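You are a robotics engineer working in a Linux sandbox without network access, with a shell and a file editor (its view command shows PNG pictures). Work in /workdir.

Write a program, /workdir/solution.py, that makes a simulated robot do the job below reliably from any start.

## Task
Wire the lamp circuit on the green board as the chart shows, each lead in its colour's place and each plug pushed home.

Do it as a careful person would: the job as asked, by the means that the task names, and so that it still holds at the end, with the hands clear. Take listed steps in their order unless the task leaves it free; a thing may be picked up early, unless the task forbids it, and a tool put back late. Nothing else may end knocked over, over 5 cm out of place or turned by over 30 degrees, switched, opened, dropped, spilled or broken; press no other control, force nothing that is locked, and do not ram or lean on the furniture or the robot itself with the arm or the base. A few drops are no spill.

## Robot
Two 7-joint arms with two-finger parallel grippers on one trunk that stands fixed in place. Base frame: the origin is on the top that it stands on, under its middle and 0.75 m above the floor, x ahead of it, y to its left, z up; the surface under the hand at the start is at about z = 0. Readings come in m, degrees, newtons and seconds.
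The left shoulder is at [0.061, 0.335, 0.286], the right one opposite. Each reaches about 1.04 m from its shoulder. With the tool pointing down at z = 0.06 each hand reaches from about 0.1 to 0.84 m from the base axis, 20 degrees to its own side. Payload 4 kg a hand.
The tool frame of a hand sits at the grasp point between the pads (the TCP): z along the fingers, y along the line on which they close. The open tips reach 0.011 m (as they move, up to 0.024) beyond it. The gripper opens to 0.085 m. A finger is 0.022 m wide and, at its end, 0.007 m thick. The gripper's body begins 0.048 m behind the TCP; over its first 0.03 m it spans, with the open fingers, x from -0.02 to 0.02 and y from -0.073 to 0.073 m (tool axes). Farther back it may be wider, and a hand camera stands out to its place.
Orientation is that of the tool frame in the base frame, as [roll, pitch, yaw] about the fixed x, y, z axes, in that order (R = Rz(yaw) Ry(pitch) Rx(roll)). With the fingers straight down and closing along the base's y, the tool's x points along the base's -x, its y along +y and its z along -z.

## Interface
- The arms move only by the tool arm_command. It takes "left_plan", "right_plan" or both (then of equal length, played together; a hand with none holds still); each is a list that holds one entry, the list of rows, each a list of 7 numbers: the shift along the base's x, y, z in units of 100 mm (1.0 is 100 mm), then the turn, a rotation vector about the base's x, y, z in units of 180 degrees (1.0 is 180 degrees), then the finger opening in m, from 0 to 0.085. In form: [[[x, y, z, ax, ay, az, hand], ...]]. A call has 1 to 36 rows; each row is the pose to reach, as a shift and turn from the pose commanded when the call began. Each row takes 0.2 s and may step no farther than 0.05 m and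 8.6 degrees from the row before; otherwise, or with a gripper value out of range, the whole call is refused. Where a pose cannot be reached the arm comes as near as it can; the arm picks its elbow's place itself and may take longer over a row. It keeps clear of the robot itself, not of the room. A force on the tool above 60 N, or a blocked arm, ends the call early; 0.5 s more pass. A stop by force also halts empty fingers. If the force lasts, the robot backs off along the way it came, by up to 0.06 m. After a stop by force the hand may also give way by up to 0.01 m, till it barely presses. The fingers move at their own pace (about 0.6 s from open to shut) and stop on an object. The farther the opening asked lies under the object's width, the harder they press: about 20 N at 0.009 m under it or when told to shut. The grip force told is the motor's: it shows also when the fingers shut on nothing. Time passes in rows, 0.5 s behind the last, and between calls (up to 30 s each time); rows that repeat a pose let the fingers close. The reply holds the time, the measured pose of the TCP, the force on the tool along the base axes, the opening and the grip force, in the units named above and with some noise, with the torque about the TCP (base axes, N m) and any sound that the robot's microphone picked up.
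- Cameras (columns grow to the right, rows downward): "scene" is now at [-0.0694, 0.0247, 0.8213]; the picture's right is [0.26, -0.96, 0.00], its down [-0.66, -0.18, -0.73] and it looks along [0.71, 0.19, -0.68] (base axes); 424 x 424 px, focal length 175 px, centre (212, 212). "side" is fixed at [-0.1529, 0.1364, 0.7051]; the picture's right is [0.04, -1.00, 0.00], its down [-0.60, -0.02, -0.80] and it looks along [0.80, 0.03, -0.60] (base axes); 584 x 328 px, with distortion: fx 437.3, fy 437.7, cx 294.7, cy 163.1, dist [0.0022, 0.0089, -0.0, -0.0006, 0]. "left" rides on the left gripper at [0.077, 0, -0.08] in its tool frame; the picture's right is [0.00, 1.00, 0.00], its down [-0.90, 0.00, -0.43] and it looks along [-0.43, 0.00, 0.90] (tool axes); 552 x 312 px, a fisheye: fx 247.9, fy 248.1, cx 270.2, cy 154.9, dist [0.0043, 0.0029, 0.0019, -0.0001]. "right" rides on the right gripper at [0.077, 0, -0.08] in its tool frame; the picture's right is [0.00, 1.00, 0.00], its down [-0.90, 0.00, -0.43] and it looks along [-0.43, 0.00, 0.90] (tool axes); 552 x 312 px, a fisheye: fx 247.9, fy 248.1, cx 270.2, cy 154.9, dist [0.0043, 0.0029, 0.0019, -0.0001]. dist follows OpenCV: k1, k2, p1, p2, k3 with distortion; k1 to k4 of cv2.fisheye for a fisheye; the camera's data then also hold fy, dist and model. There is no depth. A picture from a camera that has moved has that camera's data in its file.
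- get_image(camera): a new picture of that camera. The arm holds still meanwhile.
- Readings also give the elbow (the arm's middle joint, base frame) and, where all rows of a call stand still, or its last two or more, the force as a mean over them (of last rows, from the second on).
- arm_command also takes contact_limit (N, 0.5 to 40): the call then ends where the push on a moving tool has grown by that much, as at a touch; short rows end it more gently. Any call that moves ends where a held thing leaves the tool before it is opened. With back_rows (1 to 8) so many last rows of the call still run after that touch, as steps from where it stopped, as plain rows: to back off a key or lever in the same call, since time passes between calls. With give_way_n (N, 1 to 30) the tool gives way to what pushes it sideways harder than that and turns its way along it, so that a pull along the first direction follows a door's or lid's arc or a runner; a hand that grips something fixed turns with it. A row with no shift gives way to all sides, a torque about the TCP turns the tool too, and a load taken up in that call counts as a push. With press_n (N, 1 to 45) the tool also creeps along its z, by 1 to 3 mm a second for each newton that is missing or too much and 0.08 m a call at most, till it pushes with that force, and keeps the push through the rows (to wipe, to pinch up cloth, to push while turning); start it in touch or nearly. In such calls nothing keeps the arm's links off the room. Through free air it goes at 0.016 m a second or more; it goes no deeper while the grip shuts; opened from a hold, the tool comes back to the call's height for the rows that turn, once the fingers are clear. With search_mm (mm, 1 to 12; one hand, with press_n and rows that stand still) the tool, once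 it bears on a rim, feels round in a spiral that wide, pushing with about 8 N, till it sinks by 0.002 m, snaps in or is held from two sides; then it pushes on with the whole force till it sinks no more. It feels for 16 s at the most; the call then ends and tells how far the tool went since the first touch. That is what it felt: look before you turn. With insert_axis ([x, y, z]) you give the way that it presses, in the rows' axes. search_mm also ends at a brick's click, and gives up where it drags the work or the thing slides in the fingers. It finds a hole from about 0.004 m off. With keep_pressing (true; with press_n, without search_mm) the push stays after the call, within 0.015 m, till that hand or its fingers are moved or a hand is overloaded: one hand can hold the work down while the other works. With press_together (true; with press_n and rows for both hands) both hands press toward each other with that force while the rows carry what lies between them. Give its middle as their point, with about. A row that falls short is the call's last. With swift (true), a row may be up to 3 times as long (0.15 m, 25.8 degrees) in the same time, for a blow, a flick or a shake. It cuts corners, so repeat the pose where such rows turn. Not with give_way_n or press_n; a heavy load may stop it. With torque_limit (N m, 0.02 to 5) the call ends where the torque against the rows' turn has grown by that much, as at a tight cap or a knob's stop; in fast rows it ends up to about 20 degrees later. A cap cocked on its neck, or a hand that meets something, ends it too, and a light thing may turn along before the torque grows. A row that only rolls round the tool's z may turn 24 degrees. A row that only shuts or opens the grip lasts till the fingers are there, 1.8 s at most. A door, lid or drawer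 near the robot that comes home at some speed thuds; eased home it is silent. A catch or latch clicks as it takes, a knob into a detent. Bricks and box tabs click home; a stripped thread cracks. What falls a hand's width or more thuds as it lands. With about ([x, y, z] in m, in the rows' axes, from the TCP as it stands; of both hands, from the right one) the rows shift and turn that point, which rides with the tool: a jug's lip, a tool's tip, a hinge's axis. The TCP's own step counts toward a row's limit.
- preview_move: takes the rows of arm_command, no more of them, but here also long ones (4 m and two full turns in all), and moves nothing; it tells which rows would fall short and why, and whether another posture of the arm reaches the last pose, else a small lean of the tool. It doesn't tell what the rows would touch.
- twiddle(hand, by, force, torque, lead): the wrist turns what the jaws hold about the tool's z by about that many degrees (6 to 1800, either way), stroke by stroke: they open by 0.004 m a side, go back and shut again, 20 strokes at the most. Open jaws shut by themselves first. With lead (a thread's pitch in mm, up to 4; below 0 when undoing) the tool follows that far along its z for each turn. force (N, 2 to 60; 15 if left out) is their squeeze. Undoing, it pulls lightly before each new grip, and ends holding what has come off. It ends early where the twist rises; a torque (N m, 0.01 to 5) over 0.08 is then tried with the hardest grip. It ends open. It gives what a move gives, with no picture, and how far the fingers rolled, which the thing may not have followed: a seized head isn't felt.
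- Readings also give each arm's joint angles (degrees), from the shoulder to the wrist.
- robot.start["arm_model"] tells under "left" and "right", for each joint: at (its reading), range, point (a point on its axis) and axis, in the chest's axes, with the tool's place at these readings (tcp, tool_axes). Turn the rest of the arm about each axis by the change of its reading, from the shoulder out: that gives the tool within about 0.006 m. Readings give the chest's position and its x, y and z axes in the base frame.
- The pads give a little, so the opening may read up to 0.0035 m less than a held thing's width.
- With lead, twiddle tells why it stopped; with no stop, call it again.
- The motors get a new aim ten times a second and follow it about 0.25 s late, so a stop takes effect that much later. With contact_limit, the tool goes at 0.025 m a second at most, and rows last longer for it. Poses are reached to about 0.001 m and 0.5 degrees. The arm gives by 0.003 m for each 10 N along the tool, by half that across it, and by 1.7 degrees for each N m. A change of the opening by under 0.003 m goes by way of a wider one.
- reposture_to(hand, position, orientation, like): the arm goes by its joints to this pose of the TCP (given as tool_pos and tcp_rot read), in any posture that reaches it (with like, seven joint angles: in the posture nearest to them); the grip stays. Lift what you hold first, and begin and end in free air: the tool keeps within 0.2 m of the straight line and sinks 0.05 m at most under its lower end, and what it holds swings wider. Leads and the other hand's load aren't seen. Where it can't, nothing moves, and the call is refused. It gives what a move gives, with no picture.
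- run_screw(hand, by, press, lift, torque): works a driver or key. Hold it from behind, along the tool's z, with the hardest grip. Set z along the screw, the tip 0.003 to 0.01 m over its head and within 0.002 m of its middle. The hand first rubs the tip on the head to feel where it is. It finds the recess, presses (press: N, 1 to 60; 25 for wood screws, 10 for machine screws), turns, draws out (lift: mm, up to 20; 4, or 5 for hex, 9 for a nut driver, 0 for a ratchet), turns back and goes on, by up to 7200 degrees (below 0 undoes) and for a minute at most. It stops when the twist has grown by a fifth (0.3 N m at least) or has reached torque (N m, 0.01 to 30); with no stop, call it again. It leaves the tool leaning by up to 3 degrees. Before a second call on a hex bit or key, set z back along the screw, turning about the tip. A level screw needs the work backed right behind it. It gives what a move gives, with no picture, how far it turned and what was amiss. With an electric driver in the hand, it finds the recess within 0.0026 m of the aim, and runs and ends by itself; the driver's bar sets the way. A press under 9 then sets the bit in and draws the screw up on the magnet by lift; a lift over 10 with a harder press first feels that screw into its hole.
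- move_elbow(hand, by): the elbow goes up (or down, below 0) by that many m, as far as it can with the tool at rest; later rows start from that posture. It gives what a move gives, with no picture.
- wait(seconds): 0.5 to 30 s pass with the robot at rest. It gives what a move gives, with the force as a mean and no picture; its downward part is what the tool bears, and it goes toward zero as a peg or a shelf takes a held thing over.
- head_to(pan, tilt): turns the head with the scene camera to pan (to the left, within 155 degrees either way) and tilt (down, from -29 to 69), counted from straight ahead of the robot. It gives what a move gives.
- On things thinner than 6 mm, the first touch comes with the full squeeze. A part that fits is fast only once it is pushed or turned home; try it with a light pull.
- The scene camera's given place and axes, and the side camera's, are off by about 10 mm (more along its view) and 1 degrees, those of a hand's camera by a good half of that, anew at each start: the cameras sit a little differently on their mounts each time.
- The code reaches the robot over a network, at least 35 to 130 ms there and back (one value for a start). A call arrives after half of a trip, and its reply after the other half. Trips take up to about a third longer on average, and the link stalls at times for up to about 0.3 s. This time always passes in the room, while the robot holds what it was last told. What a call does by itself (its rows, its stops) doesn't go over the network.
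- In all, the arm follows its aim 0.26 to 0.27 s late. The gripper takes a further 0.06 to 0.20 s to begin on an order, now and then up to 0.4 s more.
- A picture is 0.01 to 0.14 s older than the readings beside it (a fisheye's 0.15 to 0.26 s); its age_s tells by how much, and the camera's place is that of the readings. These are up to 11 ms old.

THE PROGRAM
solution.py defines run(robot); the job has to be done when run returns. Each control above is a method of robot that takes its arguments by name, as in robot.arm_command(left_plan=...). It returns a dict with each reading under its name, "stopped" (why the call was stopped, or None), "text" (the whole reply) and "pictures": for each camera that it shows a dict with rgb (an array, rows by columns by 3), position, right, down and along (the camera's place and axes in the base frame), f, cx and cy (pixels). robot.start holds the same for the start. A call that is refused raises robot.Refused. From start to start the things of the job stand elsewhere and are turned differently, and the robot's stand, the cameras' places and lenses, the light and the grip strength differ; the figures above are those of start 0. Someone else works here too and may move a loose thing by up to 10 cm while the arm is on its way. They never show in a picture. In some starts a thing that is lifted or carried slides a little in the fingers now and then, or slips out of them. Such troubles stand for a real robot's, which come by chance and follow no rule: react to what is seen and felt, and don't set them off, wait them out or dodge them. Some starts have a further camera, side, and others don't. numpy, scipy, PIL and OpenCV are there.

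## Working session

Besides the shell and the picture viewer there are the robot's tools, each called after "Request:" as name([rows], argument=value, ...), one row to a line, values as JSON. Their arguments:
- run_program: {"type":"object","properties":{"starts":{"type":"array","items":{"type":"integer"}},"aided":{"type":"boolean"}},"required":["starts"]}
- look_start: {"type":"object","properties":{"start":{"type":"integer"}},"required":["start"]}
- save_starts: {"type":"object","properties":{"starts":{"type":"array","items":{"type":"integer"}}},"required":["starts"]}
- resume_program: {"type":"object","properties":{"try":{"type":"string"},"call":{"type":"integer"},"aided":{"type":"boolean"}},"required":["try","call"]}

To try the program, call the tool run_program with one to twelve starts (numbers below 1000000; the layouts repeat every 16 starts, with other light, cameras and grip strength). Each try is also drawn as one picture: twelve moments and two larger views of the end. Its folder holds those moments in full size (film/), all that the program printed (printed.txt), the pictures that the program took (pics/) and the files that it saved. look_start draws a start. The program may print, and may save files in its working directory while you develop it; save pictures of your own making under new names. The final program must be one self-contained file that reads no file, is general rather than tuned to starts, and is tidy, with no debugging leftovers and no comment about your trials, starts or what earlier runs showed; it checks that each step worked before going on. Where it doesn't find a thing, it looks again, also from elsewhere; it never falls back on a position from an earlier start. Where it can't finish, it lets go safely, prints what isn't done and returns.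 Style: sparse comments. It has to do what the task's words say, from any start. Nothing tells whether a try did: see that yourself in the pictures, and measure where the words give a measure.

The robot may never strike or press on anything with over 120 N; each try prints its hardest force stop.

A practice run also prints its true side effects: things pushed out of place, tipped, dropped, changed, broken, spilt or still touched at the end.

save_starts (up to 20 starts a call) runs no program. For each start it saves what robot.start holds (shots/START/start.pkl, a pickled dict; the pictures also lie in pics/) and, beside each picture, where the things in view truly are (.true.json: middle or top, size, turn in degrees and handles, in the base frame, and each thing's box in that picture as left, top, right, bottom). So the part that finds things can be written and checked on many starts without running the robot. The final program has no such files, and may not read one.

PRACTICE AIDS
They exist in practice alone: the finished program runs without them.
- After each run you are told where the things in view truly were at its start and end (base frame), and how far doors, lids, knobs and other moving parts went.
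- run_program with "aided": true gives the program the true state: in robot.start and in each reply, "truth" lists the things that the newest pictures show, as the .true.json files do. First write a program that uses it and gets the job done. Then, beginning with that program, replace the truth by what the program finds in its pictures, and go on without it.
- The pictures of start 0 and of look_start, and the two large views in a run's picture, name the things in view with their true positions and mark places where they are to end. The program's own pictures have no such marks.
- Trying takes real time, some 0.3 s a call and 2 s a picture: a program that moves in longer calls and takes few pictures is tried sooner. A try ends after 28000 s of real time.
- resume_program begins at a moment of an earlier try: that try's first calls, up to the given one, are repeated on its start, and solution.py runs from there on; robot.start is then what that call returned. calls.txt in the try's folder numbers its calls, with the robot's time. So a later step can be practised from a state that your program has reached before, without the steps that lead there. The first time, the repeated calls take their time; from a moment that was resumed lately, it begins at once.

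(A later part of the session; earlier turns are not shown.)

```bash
                note("  seen", colour, round(score, 2), self.board.into(plug.middle).round(3), round(wrap(azimuth(plug.axis) - self.board.yaw)))
                plugs.append(plug)
        return plugs

    def open_sockets(self, colour):
        return [name for name in SOCKETS if self.wiring[name] == colour and name not in self.seated]

    def overview(self, wanted):
        """Find the board and the loose plugs; looks from further places until one of the wanted colour shows."""
        for stop in (((0, -0.17, 0.28), -90, 3), ((-0.18, -0.1, 0.22), -100, 0), ((0.16, -0.08, 0.2), -80, 0),
                     ((0, -0.02, 0.24), -90, 0), ((0, -0.2, 0.2), -170, 0), ((0.05, -0.18, 0.22), 0, 5)):
            self.rise_to(*self.vantage(*stop))
            view = self.hand.look()
            board = self.follow_board(view)
            if board is None:
                continue
            self.board = board
            for colour in COLOURS:
                plugs = self.loose_plugs(view, colour, board.out([0, -0.12, 0]), 0.5, 0.32) if self.open_sockets(colour) else []
                plugs = [p for p in plugs if all(np.linalg.norm(p.middle - m) > 0.015 for m in self.mistaken)]
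                self.lying[colour] = plugs[:len(self.open_sockets(colour))]
            if self.lying[wanted]:
                return
        self.mistaken = []
        raise Trouble(f"no loose {wanted} plug is to be seen")

    # ---- picking up

    def plan_grasp(self, plug, crowded=False):
        """The best grasp from which the plug can be set upright: cost, place, angles, opening; None if there is none."""
        best = None
        for lean in (50, 45, 40, 55):
            for skew in (0, 8, -8, 16, -16, 24, -24):
                for opening, aside in ((0.03, 0), (0.023, 0), (0.026, 0.003), (0.026, -0.003)):
                    cost = abs(lean - 50) / 10 + abs(skew) / 8 + (opening < 0.03) * (-0.3 if crowded else 0.3) + abs(aside) * 150
                    if best is not None and cost > best[0]:
                        continue
                    place, angles = grasp_pose(plug, lean, skew, aside, 0.0026 if crowded else 0.0056)
                    if not (self.hand.reaches(place, angles) and self.hand.reaches(place + 0.06 * UP, angles)):
                        continue
                    gap = self.clearance(Frame(place, attitude(*angles)).out(gripper_points(opening)), plug)
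                    gap += 0.005 * (plug.middle[2] > BOARD_TOP)
                    cost += max(0.0, 0.005 - gap) * 600
                    if gap > 0.0005 and (best is None or cost < best[0]):
                        best = (cost, place, angles, opening)
        return best

    def choose(self, colour):
        """Which plug to take and its socket, so that the lead's other end is dragged least."""
        plugs, sockets = self.lying[colour], self.open_sockets(colour)
        options = []
        for plug in plugs:
            grasp = self.plan_grasp(plug)
            for name in sockets:
                cost = 0.05 if grasp is None else 0.005 * grasp[0]
                cost += 0.5 * np.linalg.norm(plug.middle - self.socket(name))
                for other, rest in ((o, r) for o in plugs for r in sockets if o is not plug and r != name):
                    cost += 0.5 * np.linalg.norm(other.middle - self.socket(rest))
                    cost += 0.5 * abs(np.linalg.norm(other.middle - self.socket(name)) - 0.27)
                options.append((cost, plug, name))
        return min(options, key=lambda option: option[0])[1:]

    def close_view(self, plug, places):
        """Look at a plug from the first of these (aside, height) that the arm can take."""
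        hand = self.hand
        turn = working_turn(azimuth(plug.axis))
        for angles in ((turn, 40), (turn, 20), (np.clip(turn, -150, 100), 5)):
            for aside, height in places:
                place = plug.at(0.025) + aside * np.cross(heading(angles[0]), UP) + height * UP
                points = Frame(place, attitude(*angles)).out(gripper_points(0.06))
                if hand.reaches(place, angles) and self.clearance(points) > 0.02:
                    stops = [(place, angles)]
                    if abs(angles[0] - hand.angles[0]) > 25:
                        upright = next((p for p in (place, (place + hand.tool.o) / 2) if hand.reaches(p, (angles[0], 5))), hand.tool.o)
                        stops.insert(0, (np.r_[upright[:2], max(upright[2], 0.2)], (angles[0], 5)))
                    hand.must_go(*stops, opening=0.06)
                    return hand.look()
        raise Trouble("the plug is out of reach")

    def measure(self, colour, rough):
        """The pose of a loose plug from two close views, and whether another lead lies against it."""
        out = np.sign(rough.R[:, 1] @ -self.board.R[:, 1]) or 1.0
        first = self.close_view(rough, [(0.08 * out, 0.13), (-0.08 * out, 0.15), (0.05 * out, 0.15)])
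        plugs = self.loose_plugs(first, colour, rough.middle, 0.14, 0.14)
        if not plugs:
            self.mistaken.append(rough.middle)
            raise Trouble(f"the {colour} plug is not where it seemed to be")
        seen = min(plugs, key=lambda plug: np.linalg.norm(plug.middle - rough.middle))
        side = np.sign((first.camera.o - seen.middle) @ seen.R[:, 1])
        second = self.close_view(seen, [(-0.015 * side, 0.09), (-0.015 * side, 0.12), (-0.03 * side, 0.15)])
        score, plug = cross_bearings(first, second, colour, seen)
        plug, met = fit_plug([first, second], colour, plug, [0.003, 0.003, 0.005, 0.1, 0.1])
        note("measured", round(score, 2), round(met, 2), plug.at(0.0135), plug.dip, truth=colour)
        if score < 0.6 or met < 0.6:
            raise Trouble(f"two views of the {colour} plug do not agree")
        if plug.middle[2] < PLUG_R + 0.0015 and abs(plug.dip) < 5:
            dip = np.radians(max(0.0, plug.dip) if plug.dip > 1.5 else 0.0)
            plug = Plug.pointing(at_height(second, plug.o, PLUG_R), np.cos(dip) * heading(azimuth(plug.axis)) - np.sin(dip) * UP)
        beside = np.array([plug.at(back) + side * aside * plug.R[:, 1] - 0.0045 * UP for back in np.arange(0.012, 0.034, 0.003)
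                           for side in (-1, 1) for aside in np.arange(0.006, 0.025, 0.002)])
        crowded = any((second.sample(second.share(other), beside) > 0.5).sum() > 1 for other in COLOURS if other != colour)
        return Plug.pointing(plug.o, plug.axis), crowded

    def pick(self, colour, rough):
        hand = self.hand
        plug, crowded = self.measure(colour, rough)
        self.lying[colour] = [other for other in self.lying[colour] if other is not rough]
        grasp = self.plan_grasp(plug, crowded)
        if grasp is None:
            raise Trouble(f"the {colour} plug cannot be gripped where it lies")
        _, place, angles, opening = grasp
        note("grasp", grasp, crowded)
        hand.must_go((place + 0.05 * UP, angles), opening=opening)
        hand.must_go((place + 0.018 * UP, angles), pace=0.5)
        view = hand.look()
        again, met = fit_plug([view], colour, plug, [0.0001, 0.003, 0.003, 0.1, 0.002])
        note("again", (again.o - plug.o) * 1e3, met)
        if met < 0.55 or np.linalg.norm(again.middle - plug.middle) > 0.004:
            raise Trouble(f"the {colour} plug has moved")
        hand.slide_to(place + (again.middle - plug.middle) * [1, 1, 0], step=0.004)
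        if hand.force[2] > 2 or hand.reply["stopped"]:
            hand.slide_to(hand.tool.o + 0.0005 * UP)
        width = hand.grip(0.0)
        self.held = again.inside(hand.tool)
        centre = self.held.at(GRIP_BACK) * [1, 0, 1]
        axis = unit(self.held.axis * [1, 0, 1])
        self.held = Plug.pointing(centre + GRIP_BACK * axis, axis, np.array([0.0, 1.0, 0.0]))
        self.origin = hand.tool.o, hand.angles
        if not 0.0105 < width < 0.0148:
            raise Trouble(f"the fingers shut to {width * 1000:.0f} mm, not on the plug alone")
        hand.slide_to(hand.tool.o + 0.03 * UP)
        self.check_hold(colour)

    def check_hold(self, colour):
        """See how the plug sits in the fingers now; gives the view."""
        hand = self.hand
        if hand.read("grip_width") < 0.009:
            self.held = None
            raise Trouble(f"the {colour} plug slipped out")
        view = hand.look()
        plug = self.held.carried_by(hand.tool)
        slides = np.arange(-0.012, 0.0121, 0.001)
        scores = plug_scores(view, view.share(colour), plug.at(BODY / 2 - slides), plug.axis)
        slide = slides[(scores - 4 * abs(slides)).argmax()]
        plug, met = fit_plug([view], colour, plug.nudged([0, 0, slide, 0, 0, 0]), [0.0001, 0.001, 0.004, 0.03, 0.002])
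        before, self.held = self.held, plug.inside(hand.tool)
        note("hold", round(scores.max(), 2), round(met, 2), (before.into(self.held.o) * 1e3).round(2), plug.at(0.0135), plug.dip, truth=colour)
        if met < 0.45:
            raise Trouble(f"the {colour} plug does not sit right in the fingers")
        return view

    def put_down(self):
        """Lay the held plug back where it was taken, or just open, and draw back."""
        hand = self.hand
        if self.held is not None and hand.read("grip_width") > 0.002:
            place, angles = self.origin
            if np.linalg.norm(hand.tool.o - place) > 0.05:
                hand.slide_to(hand.tool.o + max(0.0, 0.13 - hand.tool.o[2]) * UP, step=0.02)
                hand.go((hand.tool.o, (hand.angles[0], 0)), (place + 0.1 * UP, (angles[0], 0)), (place + 0.05 * UP, angles))
            hand.slide_to(place + 0.002 * UP, step=0.004, contact_limit=8)
        self.held = None
        if hand.opening < 0.02:
            hand.grip(0.026)
        if hand.tool.o[2] < 0.12:
            hand.slide_to(hand.tool.o - 0.04 * hand.tool.R[:, 2])

    # ---- plugging in

    def upright(self, name, tip_height, back=0.0):
        """Place and angles that hold the plug upright with its tip over a socket, or back from there."""
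        tilt = -np.degrees(np.arctan2(self.held.axis[0], self.held.axis[2]))
        for turn in PLUG_TURN + np.array([0, 15, -15, 30, -30, 45, -45, 70]):
            axes = attitude(turn, tilt)
            home = self.socket(name) - axes @ self.held.at(-PIN)
            if all(self.hand.reaches(home + z * UP + b * heading(turn), (turn, tilt)) for z, b in ((-PIN, 0), (0.07, 0.05))):
                return home + tip_height * UP + back * heading(turn), (turn, tilt)
        raise Trouble(f"socket {name} is out of reach")

    def carry(self, colour, name):
        hand = self.hand
        place, angles = self.upright(name, 0.055, 0.05)
        here, turn = hand.tool.o, hand.angles[0]
        lifted = np.r_[here[:2] + 0.35 * (place - here)[:2], max(0.12, here[2])]
        nearly = np.r_[here[:2] + 0.8 * (place - here)[:2], place[2]]
        stops = [(here + 0.03 * UP, hand.angles), (lifted, (turn, 5)), (nearly, (angles[0], -10)), (place, angles)]
        if not hand.go(*stops, pace=0.8) and hand.read("grip_width") > 0.009:
            raise Trouble(hand.reply["stopped"] or "the hand fell short of the socket")
        for tip_height, back in ((0.018, 0.04), (0.008, 0.0)):
            view = self.check_hold(colour)
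            self.aim_at(view, name)
            hand.go(self.upright(name, tip_height, back), pace=0.5)

    def aim_at(self, view, name):
        """Bring the board's place up to date from a low view, which tells left and right better than distance."""
        board = self.follow_board(view, 0.35)
        if board is None:
            raise Trouble("the board is not where it was")
        off = board.out([*SOCKETS[name], 0]) - self.socket(name)
        across = self.hand.tool.R[:, 1]
        note("aim", (off @ across * 1e3).round(2), (off @ np.cross(UP, across) * 1e3).round(2))
        self.board = board if np.linalg.norm(off) > 0.003 else Frame(self.board.o + (off @ across) * across * [1, 1, 0], self.board.R)

    def tip(self):
        return self.hand.tool.out(self.held.at(-PIN))

    def tip_to(self, place, **options):
        return self.hand.slide_to(place - self.hand.tool.R @ self.held.at(-PIN), **options)

    def enter(self, colour, name):
        """Feel the pin into the hole."""
        hand = self.hand
        self.aim_at(self.check_hold(colour), name)
        ahead, across = heading(hand.angles[0]), heading(hand.angles[0] + 90)
        for a, b in ((0, 0), (1, 0), (-1, 0), (2, 0), (-2, 0), (0, 1), (0, -1), (3, 0), (-3, 0)):
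            spot = self.socket(name) + 0.002 * (a * ahead + b * across)
            self.tip_to(spot + 0.003 * UP)
            for _ in range(2):
                self.tip_to(spot - 0.004 * UP, step=0.001, contact_limit=3.5)
                depth = BOARD_TOP - self.tip()[2]
                note("poke", (a, b), ((self.tip() - self.socket(name)) * 1e3).round(2), hand.force, truth=colour)
                if depth > 0.002:
                    return
            hand.slide_to(hand.tool.o + 0.004 * UP)
            self.check_hold(colour)
        raise Trouble(f"the pin did not find socket {name}")

    def press(self, travel):
        hand = self.hand
        hand.slide_to(hand.tool.o - travel * UP, step=0.0012, contact_limit=SEAT_FORCE)
        note("pressed", (hand.force), hand.heard)
        if hand.force[2] > 3:
            hand.slide_to(hand.tool.o)

    def let_go(self, colour, name):
        """Open, draw back, and see how far the plug stands off the board."""
        hand = self.hand
        hand.grip(0.028)
        self.held = None
        hand.slide_to(hand.tool.o + 0.04 * heading(hand.angles[0]) + 0.012 * UP)
        gap = standing_height(hand.look(), colour, self.socket(name))
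        note("stands", name, gap, hand.heard, truth=colour)
        return gap

    def insert(self, colour, name):
        hand = self.hand
        self.enter(colour, name)
        hand.heard = ""
        self.press(self.tip()[2] - BOARD_TOP + PIN + 0.008)
        note("front", (self.tip() + PIN * UP - self.socket(name)) * 1e3)
        gap = self.let_go(colour, name)
        if "snap" in hand.heard or (gap is not None and gap < 0.002):
            self.seated.add(name)
        hand.slide_to(hand.tool.o - 0.05 * hand.tool.R[:, 2], step=0.02)

    def work(self):
        Hand(self.robot, "right").go((np.array([0.36, -0.33, 0.3]), (180, 0)))
        self.find_board()
        self.survey()
        self.read_chart()

        def span(colour):
            return np.linalg.norm(np.subtract(*(SOCKETS[name] for name in SOCKETS if self.wiring[name] == colour)))

        for colour in sorted(COLOURS, key=span):
            for _ in range(5):
                if not self.open_sockets(colour):
                    break
                try:
                    self.overview(colour)
                    plug, name = self.choose(colour)
                    note("== take", colour, self.board.into(plug.middle).round(3), "to", name)
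                    self.pick(colour, plug)
                    self.carry(colour, name)
                    self.insert(colour, name)
                except Trouble as trouble:
                    print(f"Trying again: {trouble}.")
                    self.put_down()
        self.rise_to(*self.vantage((0, -0.17, 0.28), -90, 3))
        self.hand.look()


def run(robot):
    job = Job(robot)
    try:
        job.work()
    except (Trouble, robot.Refused) as trouble:
        print(f"Stopped: {trouble}.")
        job.put_down()
    missing = [name for name in SOCKETS if name not in job.seated]
    print(f"Not done: no plug is home in {', '.join(missing)}." if missing else "All six plugs are home.")
E
cat > src/dev.py <<'E'


import pickle, traceback
LOG=[]; OUT=[]; ALL=[]
np.set_printoptions(precision=4,suppress=True,linewidth=200)
def say(*a): OUT.append(' '.join(str(x) for x in a))
_print=print
def print(*a): say('!!',*a); _print(*a)
class Spy:
    def __init__(s,r): s.r=r; s.start=r.start; s.Refused=r.Refused; s.last=r.start; s.n=0
    def __getattr__(s,name):
        f=getattr(s.r,name)
        def call(**kw):
            r=f(**kw); s.n+=1
            if name=='get_image':
                LOG.append((s.n,kw['camera'],{**s.last,**r},snap())); say(f'   #{s.n} pic',kw['camera'],len(LOG)-1)
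            elif name!='preview_move':
                s.last=r; h='right' if 'right_plan' in kw or kw.get('hand')=='right' else 'left'
                ex={k[:40]:v for k,v in r.items() if not k.startswith(('left_','right_','chest','head','stopped')) and 'joints allow' not in k and k not in('truth','pictures','text','time')}
                a=angles_of(Rot.from_euler('xyz',r[h+'_tcp_rot'],degrees=True).as_matrix())
                say(f'   #{s.n} {r["time"]}',name[:4],h[0],{k:v for k,v in kw.items() if k in('contact_limit',)} or '',r[h+'_tool_pos'],a.round().astype(int),'F',r.get(h+'_mean force',r[h+'_wrist_force']),'w',r[h+'_grip_width'],r[h+'_finger_force'],'q',np.round(r[h+'_joint angles']).astype(int),(r['stopped'] or '')[:90],ex or '')
            return r
        return call
JOB=[]
def snap():
    if not JOB: return None
    j=JOB[0]; f=lambda x: None if x is None else (x.o,x.R)
    return dict(mount=j.hand.mount,board=f(j.board),chart=f(j.chart),held=f(j.held),seated=set(j.seated),tool=f(j.hand.tool))
def note(*a,truth=None):
    T=[(t['centre'],t.get('tilt')) for t in LOG[-1][2].get('truth',[]) if t['name']==f'{truth} plug'] if truth and LOG else ''
    say(*[round(float(x),4) if isinstance(x,(float,np.floating)) else x for x in a],T or '')
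_run=run; _init=Job.__init__
def _init2(s,r): _init(s,r); JOB[:]=[s]
Job.__init__=_init2
def run(robot):
    try: _run(Spy(robot))
    except Exception: print(traceback.format_exc())
    finally:
        for e in LOG:
            p=e[2]['pictures'][e[1]]; p['rgb']=cv2.imencode('.png',p['rgb'])[1]
            e[2]['pictures']={e[1]:p}; e[2].pop('arm_model',None)
        pickle.dump(LOG,open('log.pkl','wb')); open('notes.txt','w').write('\n'.join(OUT)+'\n')
E
cat > mk.sh <<'E'
cd /workdir; cat src/a_head.py src/b_vision.py src/c_plug.py src/d_hand.py src/e_job.py src/dev.py > solution.py; python3 -c "import solution"
E
cat > pics.py <<'E'
import sys,pickle,cv2,numpy as np
from show import sheet
def load(d):
    L=pickle.load(open(d+'/log.pkl','rb'))
    for e in L:
        p=e[2]['pictures'][e[1]]
        if p['rgb'].ndim<3: p['rgb']=cv2.imdecode(p['rgb'],1)
    return L
if __name__=='__main__':
    C={}; ims=[]; d=None; lab=[]
    for a in sys.argv[3:]:
        if '/' in a: d=a; C[d]=load(d); continue
        e=C[d][int(a)]; ims.append((255*(e[2]['pictures'][e[1]]['rgb'][:,:,::-1]/255)**.75).astype(np.uint8)); lab.append(d.split('start')[-1]+':'+a)
    sheet(ims,int(sys.argv[1]),'v.png',float(sys.argv[2]),lab)
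E
sh mk.sh; df -h /workdir | tail -1; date
```

```text
/dev/vda        252G  1.5G   80G   2% /
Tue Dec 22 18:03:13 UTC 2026
```

Request:
run_program(starts=[0,4], aided=true)

```text
start 0: the program ran to its end; ended at 358 s after 131 calls; force stops 0; side effects: none; picture: runs/007_start0/film.png
truly, at the start (base frame, m): red lead middle [0.683, 0.279, 0.003]; red plug middle [0.545, 0.118, 0.006], turned -76.0 degrees; red plug middle [0.822, 0.439, 0.006], turned -79.0 degrees; yellow lead middle [0.533, 0.177, 0.003]; yellow plug middle [0.396, 0.016, 0.006], turned -100.0 degrees; yellow plug middle [0.67, 0.339, 0.006], turned -106.0 degrees; blue lead middle [0.541, 0.29, 0.003]; blue plug middle [0.402, 0.13, 0.006], turned -126.0 degrees; blue plug middle [0.68, 0.45, 0.006], turned -64.0 degrees; slide switch middle [0.412, 0.403, 0.044], slid to 0.0 (shut 0.0, open 0.014); wiring chart middle [0.237, 0.558, 0.133], turned 43.0 degrees; circuit board middle [0.44, 0.39, 0.033], turned 42.0 degrees
truly, at the end (base frame, m): red lead middle [0.683, 0.279, 0.003]; red plug middle [0.545, 0.118, 0.006], turned -76.0 degrees; red plug middle [0.822, 0.439, 0.006], turned -79.0 degrees; yellow lead middle [0.533, 0.177, 0.003]; yellow plug middle [0.396, 0.016, 0.006], turned -100.0 degrees; yellow plug middle [0.67, 0.339, 0.006], turned -106.0 degrees; blue lead middle [0.541, 0.29, 0.003]; blue plug middle [0.402, 0.13, 0.006], turned -126.0 degrees; blue plug middle [0.68, 0.45, 0.006], turned -64.0 degrees; slide switch middle [0.412, 0.403, 0.044], slid to 0.0 (shut 0.0, open 0.014); circuit board middle [0.44, 0.39, 0.033], turned 42.0 degrees
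truly, parts that move: slide switch slides from 0 (shut) to 14 (open) mm: 0 at the start, 0 to 0 on the way, 0 at the end
Trying again: the yellow plug is not where it seemed to be.
Trying again: the yellow plug is not where it seemed to be.
Trying again: no loose yellow plug is to be seen.
Trying again: the yellow plug is not where it seemed to be.
Trying again: the yellow plug is not where it seemed to be.
Trying again: the red plug is not where it seemed to be.
Trying again: the red plug is not where it seemed to be.
Trying again: no loose red plug is to be seen.
Trying again: the red plug is not where it seemed to be.
Trying again: the red plug is not where it seemed to be.
Trying again: the blue plug is not where it seemed to be.
Trying again: the blue plug is not where it seemed to be.
Trying again: the blue plug is not where it seemed to be.
Trying again: no loose blue plug is to be seen.
Trying again: the blue plug is not where it seemed to be.
Not done: no plug is home in +, -, A, B, C, D.

start 4: the program ran to its end; ended at 350 s after 118 calls; force stops 0; side effects: none; picture: runs/007_start4/film.png
truly, at the start (base frame, m): red lead middle [0.573, 0.163, 0.003]; red plug middle [0.415, 0.022, 0.006], turned -83.0 degrees; red plug middle [0.731, 0.305, 0.006], turned -87.0 degrees; yellow lead middle [0.53, 0.261, 0.004]; yellow plug middle [0.35, 0.148, 0.006], turned 152.0 degrees; yellow plug middle [0.711, 0.37, 0.006], turned 126.0 degrees; blue lead middle [0.531, 0.258, 0.003]; blue plug middle [0.386, 0.104, 0.006], turned -150.0 degrees; blue plug middle [0.677, 0.412, 0.006], turned -66.0 degrees; wiring chart middle [0.329, 0.585, 0.133], turned 41.0 degrees; slide switch middle [0.459, 0.406, 0.044], slid to 0.0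 (shut 0.0, open 0.014); circuit board middle [0.488, 0.396, 0.033], turned 48.0 degrees
truly, at the end (base frame, m): red lead middle [0.573, 0.163, 0.003]; red plug middle [0.415, 0.022, 0.006], turned -83.0 degrees; red plug middle [0.731, 0.305, 0.006], turned -87.0 degrees; yellow lead middle [0.53, 0.261, 0.004]; yellow plug middle [0.35, 0.148, 0.006], turned 152.0 degrees; yellow plug middle [0.711, 0.37, 0.006], turned 126.0 degrees; blue lead middle [0.531, 0.258, 0.003]; blue plug middle [0.386, 0.104, 0.006], turned -150.0 degrees; blue plug middle [0.677, 0.412, 0.006], turned -66.0 degrees; slide switch middle [0.459, 0.406, 0.044], slid to 0.0 (shut 0.0, open 0.014); circuit board middle [0.488, 0.396, 0.033], turned 48.0 degrees
truly, parts that move: slide switch slides from 0 (shut) to 14 (open) mm: 0 at the start, 0 to 0 on the way, 0 at the end
Trying again: the yellow plug is not where it seemed to be.
Trying again: the yellow plug is not where it seemed to be.
Trying again: no loose yellow plug is to be seen.
Trying again: the yellow plug is not where it seemed to be.
Trying again: the yellow plug is not where it seemed to be.
Trying again: the red plug is not where it seemed to be.
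Trying again: the red plug is not where it seemed to be.
Trying again: no loose red plug is to be seen.
Trying again: the red plug is not where it seemed to be.
Trying again: the red plug is not where it seemed to be.
Trying again: the blue plug is not where it seemed to be.
Trying again: the blue plug is not where it seemed to be.
Trying again: no loose blue plug is to be seen.
Trying again: the blue plug is not where it seemed to be.
Trying again: the blue plug is not where it seemed to be.
Not done: no plug is home in +, -, A, B, C, D.
```

```bash
cd /workdir; cat src/a_head.py src/b_vision.py src/c_plug.py
```

```text
"""Wire the lamp circuit as its chart shows, with the left hand and its camera."""
import cv2
import numpy as np
from scipy.ndimage import map_coordinates
from scipy.optimize import least_squares
from scipy.spatial.transform import Rotation as Rot

UP = np.array([0.0, 0.0, 1.0])
COLOURS = ("red", "yellow", "blue")

# The board, in its own frame: x from the cells to the lamp, y to the back (m).
BOARD_HALF = np.array([0.17, 0.09])
BOARD_TOP = 0.032
PANELS = ((-0.1627, -0.0681), (-0.0597, 0.0468), (0.0554, 0.1627))
PANEL_HALF = 0.0827
SOCKETS = {"+": (-0.135, -0.012), "-": (-0.135, -0.064), "A": (-0.035, -0.060),
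           "B": (0.025, -0.060), "C": (0.078, -0.050), "D": (0.135, -0.050)}
RED_RINGS = "+AC"
RING_R = 0.0095
# Cell holder, switch and lamp: x, y, half length, half width, height over the board.
PARTS = ((-0.116, 0.031, 0.033, 0.019, 0.016), (-0.005, 0.029, 0.019, 0.010, 0.015),
         (0.110, 0.026, 0.018, 0.018, 0.036))

# The chart is a tent card with a drawing of the board on its front.
CHART_HALF, CHART_DEPTH, CHART_HEIGHT = 0.21, 0.193, 0.265
CHART_LEAN = 30.0
DRAWING_HEIGHT, DRAWING_SCALE = 0.147, 1.08

# A plug is placed by the middle of its body's front face; lengths run back from there.
PIN, BODY, SLEEVE = 0.014, 0.029, 0.041
PLUG_R = 0.0064
LEAD = 0.375

CAMERA_AT = np.array([0.077, 0.0, -0.0802])


def unit(v):
    v = np.asarray(v, float)
    return v / np.linalg.norm(v, axis=-1, keepdims=True)


def heading(deg):
    return np.array([np.cos(np.radians(deg)), np.sin(np.radians(deg)), 0.0])


def azimuth(v):
    return float(np.degrees(np.arctan2(v[1], v[0])))


def wrap(deg):
    return (deg + 180.0) % 360.0 - 180.0


class Frame:
    def __init__(self, origin, axes):
        self.o, self.R = np.asarray(origin, float), np.asarray(axes, float)

    @classmethod
    def level(cls, x, y, z, yaw):
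        return cls([x, y, z], Rot.from_euler("z", yaw, degrees=True).as_matrix())

    @property
    def yaw(self):
        return azimuth(self.R[:, 0])

    def out(self, local):
        return np.asarray(local, float) @ self.R.T + self.o

    def into(self, world):
        return (np.asarray(world, float) - self.o) @ self.R

    def nudged(self, d):
        return Frame(self.out(d[:3]), self.R @ Rot.from_rotvec(d[3:6]).as_matrix())


# ---------------------------------------------------------------- pictures

class View:
    """A picture with its camera; mount is the correction to the camera's given pose."""

    def __init__(self, picture, mount=None):
        self.rgb = np.asarray(picture["rgb"], np.float32)
        u, _, v = np.linalg.svd(np.column_stack([picture[k] for k in ("right", "down", "along")]))
        self.given = Frame(picture["position"], u @ v)
        self.f = np.array([picture["f"], picture.get("fy", picture["f"])])
        self.centre = np.array([picture["cx"], picture["cy"]])
        self.fisheye = picture.get("model") == "fisheye"
        self.k = picture.get("dist")
        self.set_mount(np.zeros(6) if mount is None else mount)
        self.grey = self.rgb @ np.float32([0.3, 0.59, 0.11])
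        lit = self.rgb[self.grey > max(40.0, np.percentile(self.grey, 50))]
        cast = np.median(lit / lit.mean(1, keepdims=True), 0) if len(lit) else np.ones(3)
        self.balanced = (self.rgb / cast).astype(np.float32)

    def set_mount(self, mount):
        self.camera = self.given.nudged(mount)

    def project(self, points):
        q = self.camera.into(points)
        if not self.fisheye:
            return q[..., :2] / np.maximum(q[..., 2:], 1e-3) * self.f + self.centre
        r = np.hypot(q[..., 0], q[..., 1]) + 1e-12
        t = np.minimum(np.arctan2(r, q[..., 2]), 1.5)
        k, t2 = self.k, t * t
        m = t * (1 + t2 * (k[0] + t2 * (k[1] + t2 * (k[2] + t2 * k[3])))) / r
        return q[..., :2] * m[..., None] * self.f + self.centre

    def sees(self, points):
        uv = self.project(points)
        return ((uv > 3) & (uv < np.array(self.grey.shape[::-1]) - 4)).all(-1)

    def sample(self, image, points):
        uv = self.project(points).astype(np.float32)
        flat = uv.reshape(-1, uv.shape[-2], 2) if uv.ndim > 2 else uv.reshape(1, -1, 2)
        out = cv2.remap(image, flat[..., 0], flat[..., 1], cv2.INTER_LINEAR)
        return out.reshape(uv.shape[:-1] + image.shape[2:])

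    def unroll(self, image, frame, xs, ys):
        """The image as it lies on the xy plane of frame; rows run along y."""
        x, y = np.meshgrid(xs, ys)
        return self.sample(image, frame.out(np.stack([x, y, 0 * x], -1)))

    def tint(self, colour):
        """How much of the colour each pixel has; zero on anything grey."""
        r, g, b = np.moveaxis(self.balanced, -1, 0)
        return {"red": r - 1.25 * np.maximum(g, b) + 0.25 * np.minimum(g, b),
                "yellow": np.minimum(g - b, 1.3 * (r - b)),
                "blue": np.minimum(b - (r + g) / 2, 2 * (b - g))}[colour]

    def share(self, colour):
        """From 0 to 1: how surely each pixel is of a lead's colour, in light or shade."""
        r, g, b = np.moveaxis(self.balanced, -1, 0)
        strength = self.tint(colour) / (self.balanced.max(-1) + 20)
        if colour == "red":
            strength = strength * np.clip((0.7 - (g - b) / np.maximum(r - b, 1)) / 0.3, 0, 1)
        if colour == "yellow":
            strength = strength * np.clip(((g - b) / np.maximum(r - b, 1) - 0.35) / 0.2, 0, 1)
        return np.clip((strength - 0.1) / 0.2, 0, 1).astype(np.float32)


def find_edges(view, image, points, outward, reach, least):
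    """Where the image rises most steeply near each point, searched across the outline."""
    uv = view.project(points)
    along = view.project(points + 1e-4 * outward[1]) - uv
    normal = unit(np.stack([along[:, 1], -along[:, 0]], 1) + 1e-12)
    normal *= np.sign(((view.project(points + 1e-4 * outward[0]) - uv) * normal).sum(1))[:, None]
    steps = np.arange(-reach - 1, reach + 1.01, 0.25)
    q = uv[:, None] + steps[None, :, None] * normal[:, None]
    profile = map_coordinates(image, [q[..., 1], q[..., 0]], order=3, cval=np.nan)
    inside = np.isfinite(profile).all(1)
    rise = np.nan_to_num(profile[:, 4:] - profile[:, :-4])
    k = np.clip(rise.argmax(1), 1, rise.shape[1] - 2)
    a, b, c = (rise[np.arange(len(k)), k + j] for j in (-1, 0, 1))
    offset = steps[2:-2][k] + 0.125 * (a - c) / np.minimum(a - 2 * b + c, -1e-6)
    good = inside & (b > least) & (b >= a) & (b >= c)
    return uv[good] + offset[good, None] * normal[good], normal[good], good


def misfit(view, points, found):
    uv, normal, good = found
    return ((view.project(points[good]) - uv) * normal).sum(1)


def softened(errors, scale):
    return np.sign(errors) * scale * np.sqrt(np.log1p((errors / scale) ** 2))


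def solve(residuals, start):
    return least_squares(residuals, start, x_scale=1e-3, max_nfev=25).x


# ---------------------------------------------------------------- board and chart

def print_outline(rings):
    """Points on the dark-to-light edges of the board's print, and the directions across and along."""
    points, across = [], []
    for left, right in PANELS:
        for y in np.linspace(-0.078, 0.078, 21):
            points += [(left, y, 0), (right, y, 0)]
            across += [(1, 0, 0), (-1, 0, 0)]
        for x in np.linspace(left + 0.007, right - 0.007, 13):
            points += [(x, -PANEL_HALF, 0), (x, PANEL_HALF, 0)]
            across += [(0, 1, 0), (0, -1, 0)]
    for x, y in SOCKETS.values() if rings else ():
        for a in range(0, 360, 18):
            points.append(np.array([x, y, 0]) + RING_R * heading(a))
            across.append(heading(a))
    across = np.array(across, float)
    return np.array(points), np.stack([across, np.cross(UP, across)])


def pattern_features(rgb):
    level = np.log(rgb.mean(-1) + 25)
    green = (rgb[..., 1] - rgb[..., 0]) / (rgb.mean(-1) + 25)
    both = np.dstack([level, 2 * np.clip(green, -0.4, 0.4)]).astype(np.float32)
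    return cv2.GaussianBlur(both, (0, 0), 0.9) - cv2.GaussianBlur(both, (0, 0), 3.0)


def print_pattern(cell):
    x, y = np.meshgrid(np.arange(-0.18, 0.18, cell / 4), np.arange(-0.1, 0.1, cell / 4))
    rgb = np.full(x.shape + (3,), 125, np.float32)
    rgb[(abs(x) < BOARD_HALF[0]) & (abs(y) < BOARD_HALF[1])] = (40, 85, 70)
    for left, right in PANELS:
        rgb[(x > left) & (x < right) & (abs(y) < PANEL_HALF)] = 165
    for px, py, length, width, _ in PARTS[:2]:
        rgb[(abs(x - px) < length) & (abs(y - py) < width)] = 30
    for name, (sx, sy) in SOCKETS.items():
        rgb[np.hypot(x - sx, y - sy) < RING_R] = (150, 40, 35) if name in RED_RINGS else 40
    size = (x.shape[1] // 4, x.shape[0] // 4)
    return pattern_features(cv2.resize(rgb, size, interpolation=cv2.INTER_AREA))


def match_print(view, frames, half_x, half_y, scale=1.0):
    """The best match of the board's print in the xy planes of the frames: score, frame."""
    pattern, cell = print_pattern(0.004), 0.004 * scale
    xs, ys = np.arange(-half_x, half_x, cell), np.arange(-half_y, half_y, cell)
    best = (0.0, None)
    for frame in frames:
        features = pattern_features(view.unroll(view.balanced, frame, xs, ys))
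        noise = 0.01 * (np.indices(features.shape).sum(0) % 2).astype(np.float32)
        _, score, _, (i, j) = cv2.minMaxLoc(cv2.matchTemplate(features + noise, pattern, cv2.TM_CCOEFF_NORMED))
        if score > best[0]:
            best = (score, Frame(frame.out([xs[i] + 0.178 * scale, ys[j] + 0.098 * scale, 0]), frame.R))
    return best


def spot_board(view, near=None):
    if near is None:
        frames = [Frame.level(0.5, 0.2, BOARD_TOP, yaw) for yaw in range(0, 360, 4)]
        return match_print(view, frames, 0.7, 0.7)
    frames = [Frame.level(*near.o, near.yaw + turn) for turn in range(-45, 46, 3)]
    return match_print(view, frames, 0.34, 0.26)


def fit_board(views, board, mount, free_mount, reaches):
    """Fit the board's place, and if asked the camera's mount: board, mount, share of edges met."""
    points, directions = print_outline(True)
    x = np.r_[board.o[:2], np.radians(board.yaw), mount if free_mount else []]

    def placed(x):
        for view in views:
            view.set_mount(x[3:] if free_mount else mount)
        return Frame.level(x[0], x[1], BOARD_TOP, np.degrees(x[2]))

    def errors(x):
        world = placed(x).out(points)
        return np.concatenate([misfit(v, world, f) for v, f in zip(views, found)])

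    for reach in reaches:
        board = placed(x)
        found = [find_edges(v, v.grey, board.out(points), directions @ board.R.T, reach, 8) for v in views]
        x = solve(lambda x: np.r_[softened(errors(x), reach / 5), 30 * x[3:], x[:2] - board.o[:2]], x)
    board = placed(x)
    in_sight = sum(view.sees(board.out(points)).sum() for view in views)
    return board, x[3:] if free_mount else mount, (abs(errors(x)) < 0.8).sum() / max(in_sight, 100)


def drawing_frame(x, y, yaw):
    return Frame([x, y, DRAWING_HEIGHT], Rot.from_euler("ZX", [yaw, 90 - CHART_LEAN], degrees=True).as_matrix())


def spot_chart(view, board):
    """The frame of the drawing on the chart, or None."""
    frames = [drawing_frame(*board.out([0, back, 0])[:2], board.yaw + turn)
              for back in np.arange(0.1, 0.42, 0.015) for turn in range(-36, 37, 4)]
    score, frame = match_print(view, frames, 0.46, 0.135, DRAWING_SCALE)
    if score < 0.3:
        return None
    points, directions = print_outline(False)
    points = points * DRAWING_SCALE
    for reach in (6, 4, 3, 2):
        found = find_edges(view, view.grey, frame.out(points), directions @ frame.R.T, reach, 8)
        frame = frame.nudged(solve(
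            lambda d: np.r_[softened(misfit(view, frame.nudged(d).out(points), found), reach / 4), 5 * d], np.zeros(6)))
    return frame if (abs(misfit(view, frame.out(points), found)) < 0.8).sum() > 0.4 * len(points) else None


def read_dots(view, drawing):
    """The colour of the dot on each socket of the drawing, where it can be told."""
    shares = {colour: view.share(colour) for colour in COLOURS}
    dots = {}
    for name, (x, y) in SOCKETS.items():
        spots = drawing.out([DRAWING_SCALE * np.array([x, y, 0]) + 0.0025 * heading(a) for a in range(0, 360, 45)])
        votes = sorted((view.sample(shares[colour], spots).mean(), colour) for colour in COLOURS)
        if votes[-1][0] > 0.6 and votes[-2][0] < 0.3:
            dots[name] = votes[-1][1]
    return dots


# ---------------------------------------------------------------- plugs

class Plug(Frame):
    """Origin in the front face of the body, z out along the pin, y across (level, or along the jaws)."""

    @classmethod
    def pointing(cls, front, axis, across=None):
        across = unit(np.cross(axis, UP) if across is None else across - (across @ axis) * axis)
        return cls(front, np.column_stack([np.cross(across, axis), across, axis]))

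    @property
    def axis(self):
        return self.R[:, 2]

    @property
    def middle(self):
        return self.at(BODY / 2)

    @property
    def dip(self):
        return float(np.degrees(np.arcsin(-self.axis[2])))

    def at(self, back):
        return self.o - np.multiply.outer(back, self.axis)

    def nudged(self, d):
        frame = super().nudged(d)
        return Plug(frame.o, frame.R)

    def inside(self, frame):
        return Plug(frame.into(self.o), frame.R.T @ self.R)

    def carried_by(self, frame):
        return Plug(frame.out(self.o), frame.R @ self.R)


def plug_probes():
    """Points back and aside from the front face, weighted for what is and is not coloured there."""
    groups = (([(b, s) for b in np.arange(0.003, 0.028, 0.004) for s in (-0.004, 0, 0.004)], 0.8),
              ([(b, 0) for b in (0.033, 0.036, 0.039, 0.043)], 0.2),
              ([(b, s) for b in np.arange(0.002, 0.042, 0.005) for s in (-0.0095, 0.0095)], -0.5),
              ([(b, s) for b in (0.035, 0.039) for s in (-0.0065, 0.0065)], -0.15),
              ([(b, s) for b in (-0.003, -0.007, -0.011) for s in (-0.004, 0, 0, 0, 0.004)], -0.5))
    return (np.array([p for points, _ in groups for p in points]),
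            np.array([weight / len(points) for points, weight in groups for _ in points]))


def plug_scores(view, share, middles, axes):
    """How well the picture shows a plug at each middle along each axis; 1 at best."""
    probes, weights = plug_probes()
    middles, axes = np.broadcast_arrays(middles, axes)
    aside = unit(np.cross(axes, middles - view.camera.o))
    points = (middles[..., None, :] + (BODY / 2 - probes[:, :1]) * axes[..., None, :]
              + probes[:, 1:] * aside[..., None, :])
    return view.sample(share, points) @ weights


def match_plug(view, share, middle):
    """The best level plug near a point: score, plug."""
    axes = np.array([heading(turn) for turn in range(0, 360, 5)])
    for step, span in ((0.003, range(-3, 4)), (0.001, range(-2, 3))):
        spots = middle + step * np.array([(i, j, 0) for i in span for j in span])
        scores = plug_scores(view, share, spots[:, None], axes)
        i, j = np.unravel_index(scores.argmax(), scores.shape)
        middle = spots[i]
    return float(scores[i, j]), Plug.pointing(middle + axes[j] * BODY / 2, axes[j])


def spot_plugs(view, colour, area, half_x, half_y):
    """Plugs of a colour that seem to lie in the xy plane of area: (score, plug)."""
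    cell, share = 0.0015, view.share(colour)
    xs, ys = np.arange(-half_x, half_x, cell), np.arange(-half_y, half_y, cell)
    thick = cv2.GaussianBlur(view.unroll(share, area, xs, ys), (0, 0), 0.005 / cell)
    found = []
    for _ in range(24):
        _, peak, _, (i, j) = cv2.minMaxLoc(thick)
        if peak < 0.42:
            break
        cv2.circle(thick, (i, j), int(0.02 / cell), 0, -1)
        found.append(match_plug(view, share, area.out([xs[i], ys[j], 0])))
    return found


def at_height(view, point, height):
    """Where the camera's ray through a point meets a height."""
    eye = view.camera.o
    return eye + np.multiply.outer((height - eye[2]) / (point[2] - eye[2]), point - eye)


def cross_bearings(first, second, colour, seen):
    """The plug in space, from how it seems to lie in the first view and from the second: score, plug."""
    ray = unit(seen.middle - first.camera.o)
    middles = at_height(first, seen.middle, np.arange(PLUG_R, 0.11, 0.002))
    axes = unit(seen.axis + np.tan(np.radians(np.arange(-45, 61, 5)))[:, None] * ray)
    middles = middles[:, None, None] + np.arange(-0.006, 0.0061, 0.002)[:, None] * axes[:, None]
    axes = np.broadcast_to(axes[:, None], middles.shape)
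    scores = sum(plug_scores(view, view.share(colour), middles, axes) for view in (first, second)) / 2
    best = np.unravel_index((scores - 0.1 * abs(axes[..., 2])).argmax(), scores.shape)
    return float(scores[best]), Plug.pointing(middles[best] + axes[best] * BODY / 2, axes[best])


def plug_outline(view, plug):
    """The coloured part's outline as the camera sees it, in the plug's frame: points, directions."""
    eye, axis = plug.into(view.camera.o), np.array([0.0, 0.0, 1.0])
    facing = unit(eye * [1, 1, 0])
    aside = np.cross(axis, facing)
    points, inward, along = [], [], []
    for back in np.r_[np.linspace(0.002, BODY - 0.002, 14), np.linspace(BODY + 0.0045, SLEEVE - 0.001, 4)]:
        radius = PLUG_R if back < BODY else np.interp(back, [BODY + 0.003, SLEEVE], [0.0039, 0.0027])
        for side in (-1, 1):
            points.append(side * radius * aside - back * axis)
            inward.append(-side * aside)
            along.append(axis)
    rim = facing * (-1 if eye[2] > 0 else 1)
    for a in np.radians([-50, -40, -30, -20, 20, 30, 40, 50]):
        points.append(PLUG_R * (np.cos(a) * rim + np.sin(a) * aside))
        inward.append(-axis)
        along.append(np.cos(a) * aside - np.sin(a) * rim)
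    return np.array(points), np.array([inward, along])


def fit_plug(views, colour, plug, slack, reaches=(4, 2.5, 1.5)):
    """Refine a plug's pose; slack is how far it may be off along and about its axes. Gives plug, share met."""
    tints = [view.tint(colour) for view in views]
    d = np.zeros(6)

    def errors(d):
        now = plug.nudged(d)
        return np.concatenate([misfit(v, now.out(o[0]), f) for v, o, f in zip(views, outlines, found)])

    for reach in reaches:
        now = plug.nudged(d)
        outlines = [plug_outline(view, now) for view in views]
        found = [find_edges(view, tint, now.out(points), directions @ now.R.T, reach, 4)
                 for view, tint, (points, directions) in zip(views, tints, outlines)]
        d = solve(lambda d: np.r_[softened(errors(d), reach / 3), 0.6 * d / np.r_[slack, 0.01]], d)
    return plug.nudged(d), (abs(errors(d)) < 1.3).sum() / sum(len(o[0]) for o in outlines)


def standing_height(view, colour, socket):
    """How far the body of the plug in a socket stands off the board, from its shoulder; None if none is there."""
    share = view.share(colour)
    aside = unit(np.cross(UP, socket - view.camera.o))
    heights = np.arange(0.008, 0.062, 0.0005)
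    rows = socket + heights[:, None, None] * UP + np.arange(-0.009, 0.0091, 0.0005)[:, None] * aside
    widths = 0.0005 * view.sample(share, rows).sum(1)
    slope = abs(unit(socket + BODY * UP - view.camera.o)[2])
    shoulder = BODY + 0.002 + 0.7 * PLUG_R * slope / np.sqrt(1 - slope ** 2)
    gaps = np.arange(-0.004, PIN + 0.001, 0.0005)
    steps = []
    for gap in gaps:
        body = widths[(heights > gap + shoulder - 0.012) & (heights <= gap + shoulder)]
        sleeve = widths[(heights > gap + shoulder) & (heights < gap + shoulder + 0.008)]
        steps.append(np.minimum(body, 0.014).mean() - np.clip(sleeve, 0.005, 0.014).mean())
    return float(gaps[np.argmax(steps)]) if max(steps) > 0.0025 else None
```

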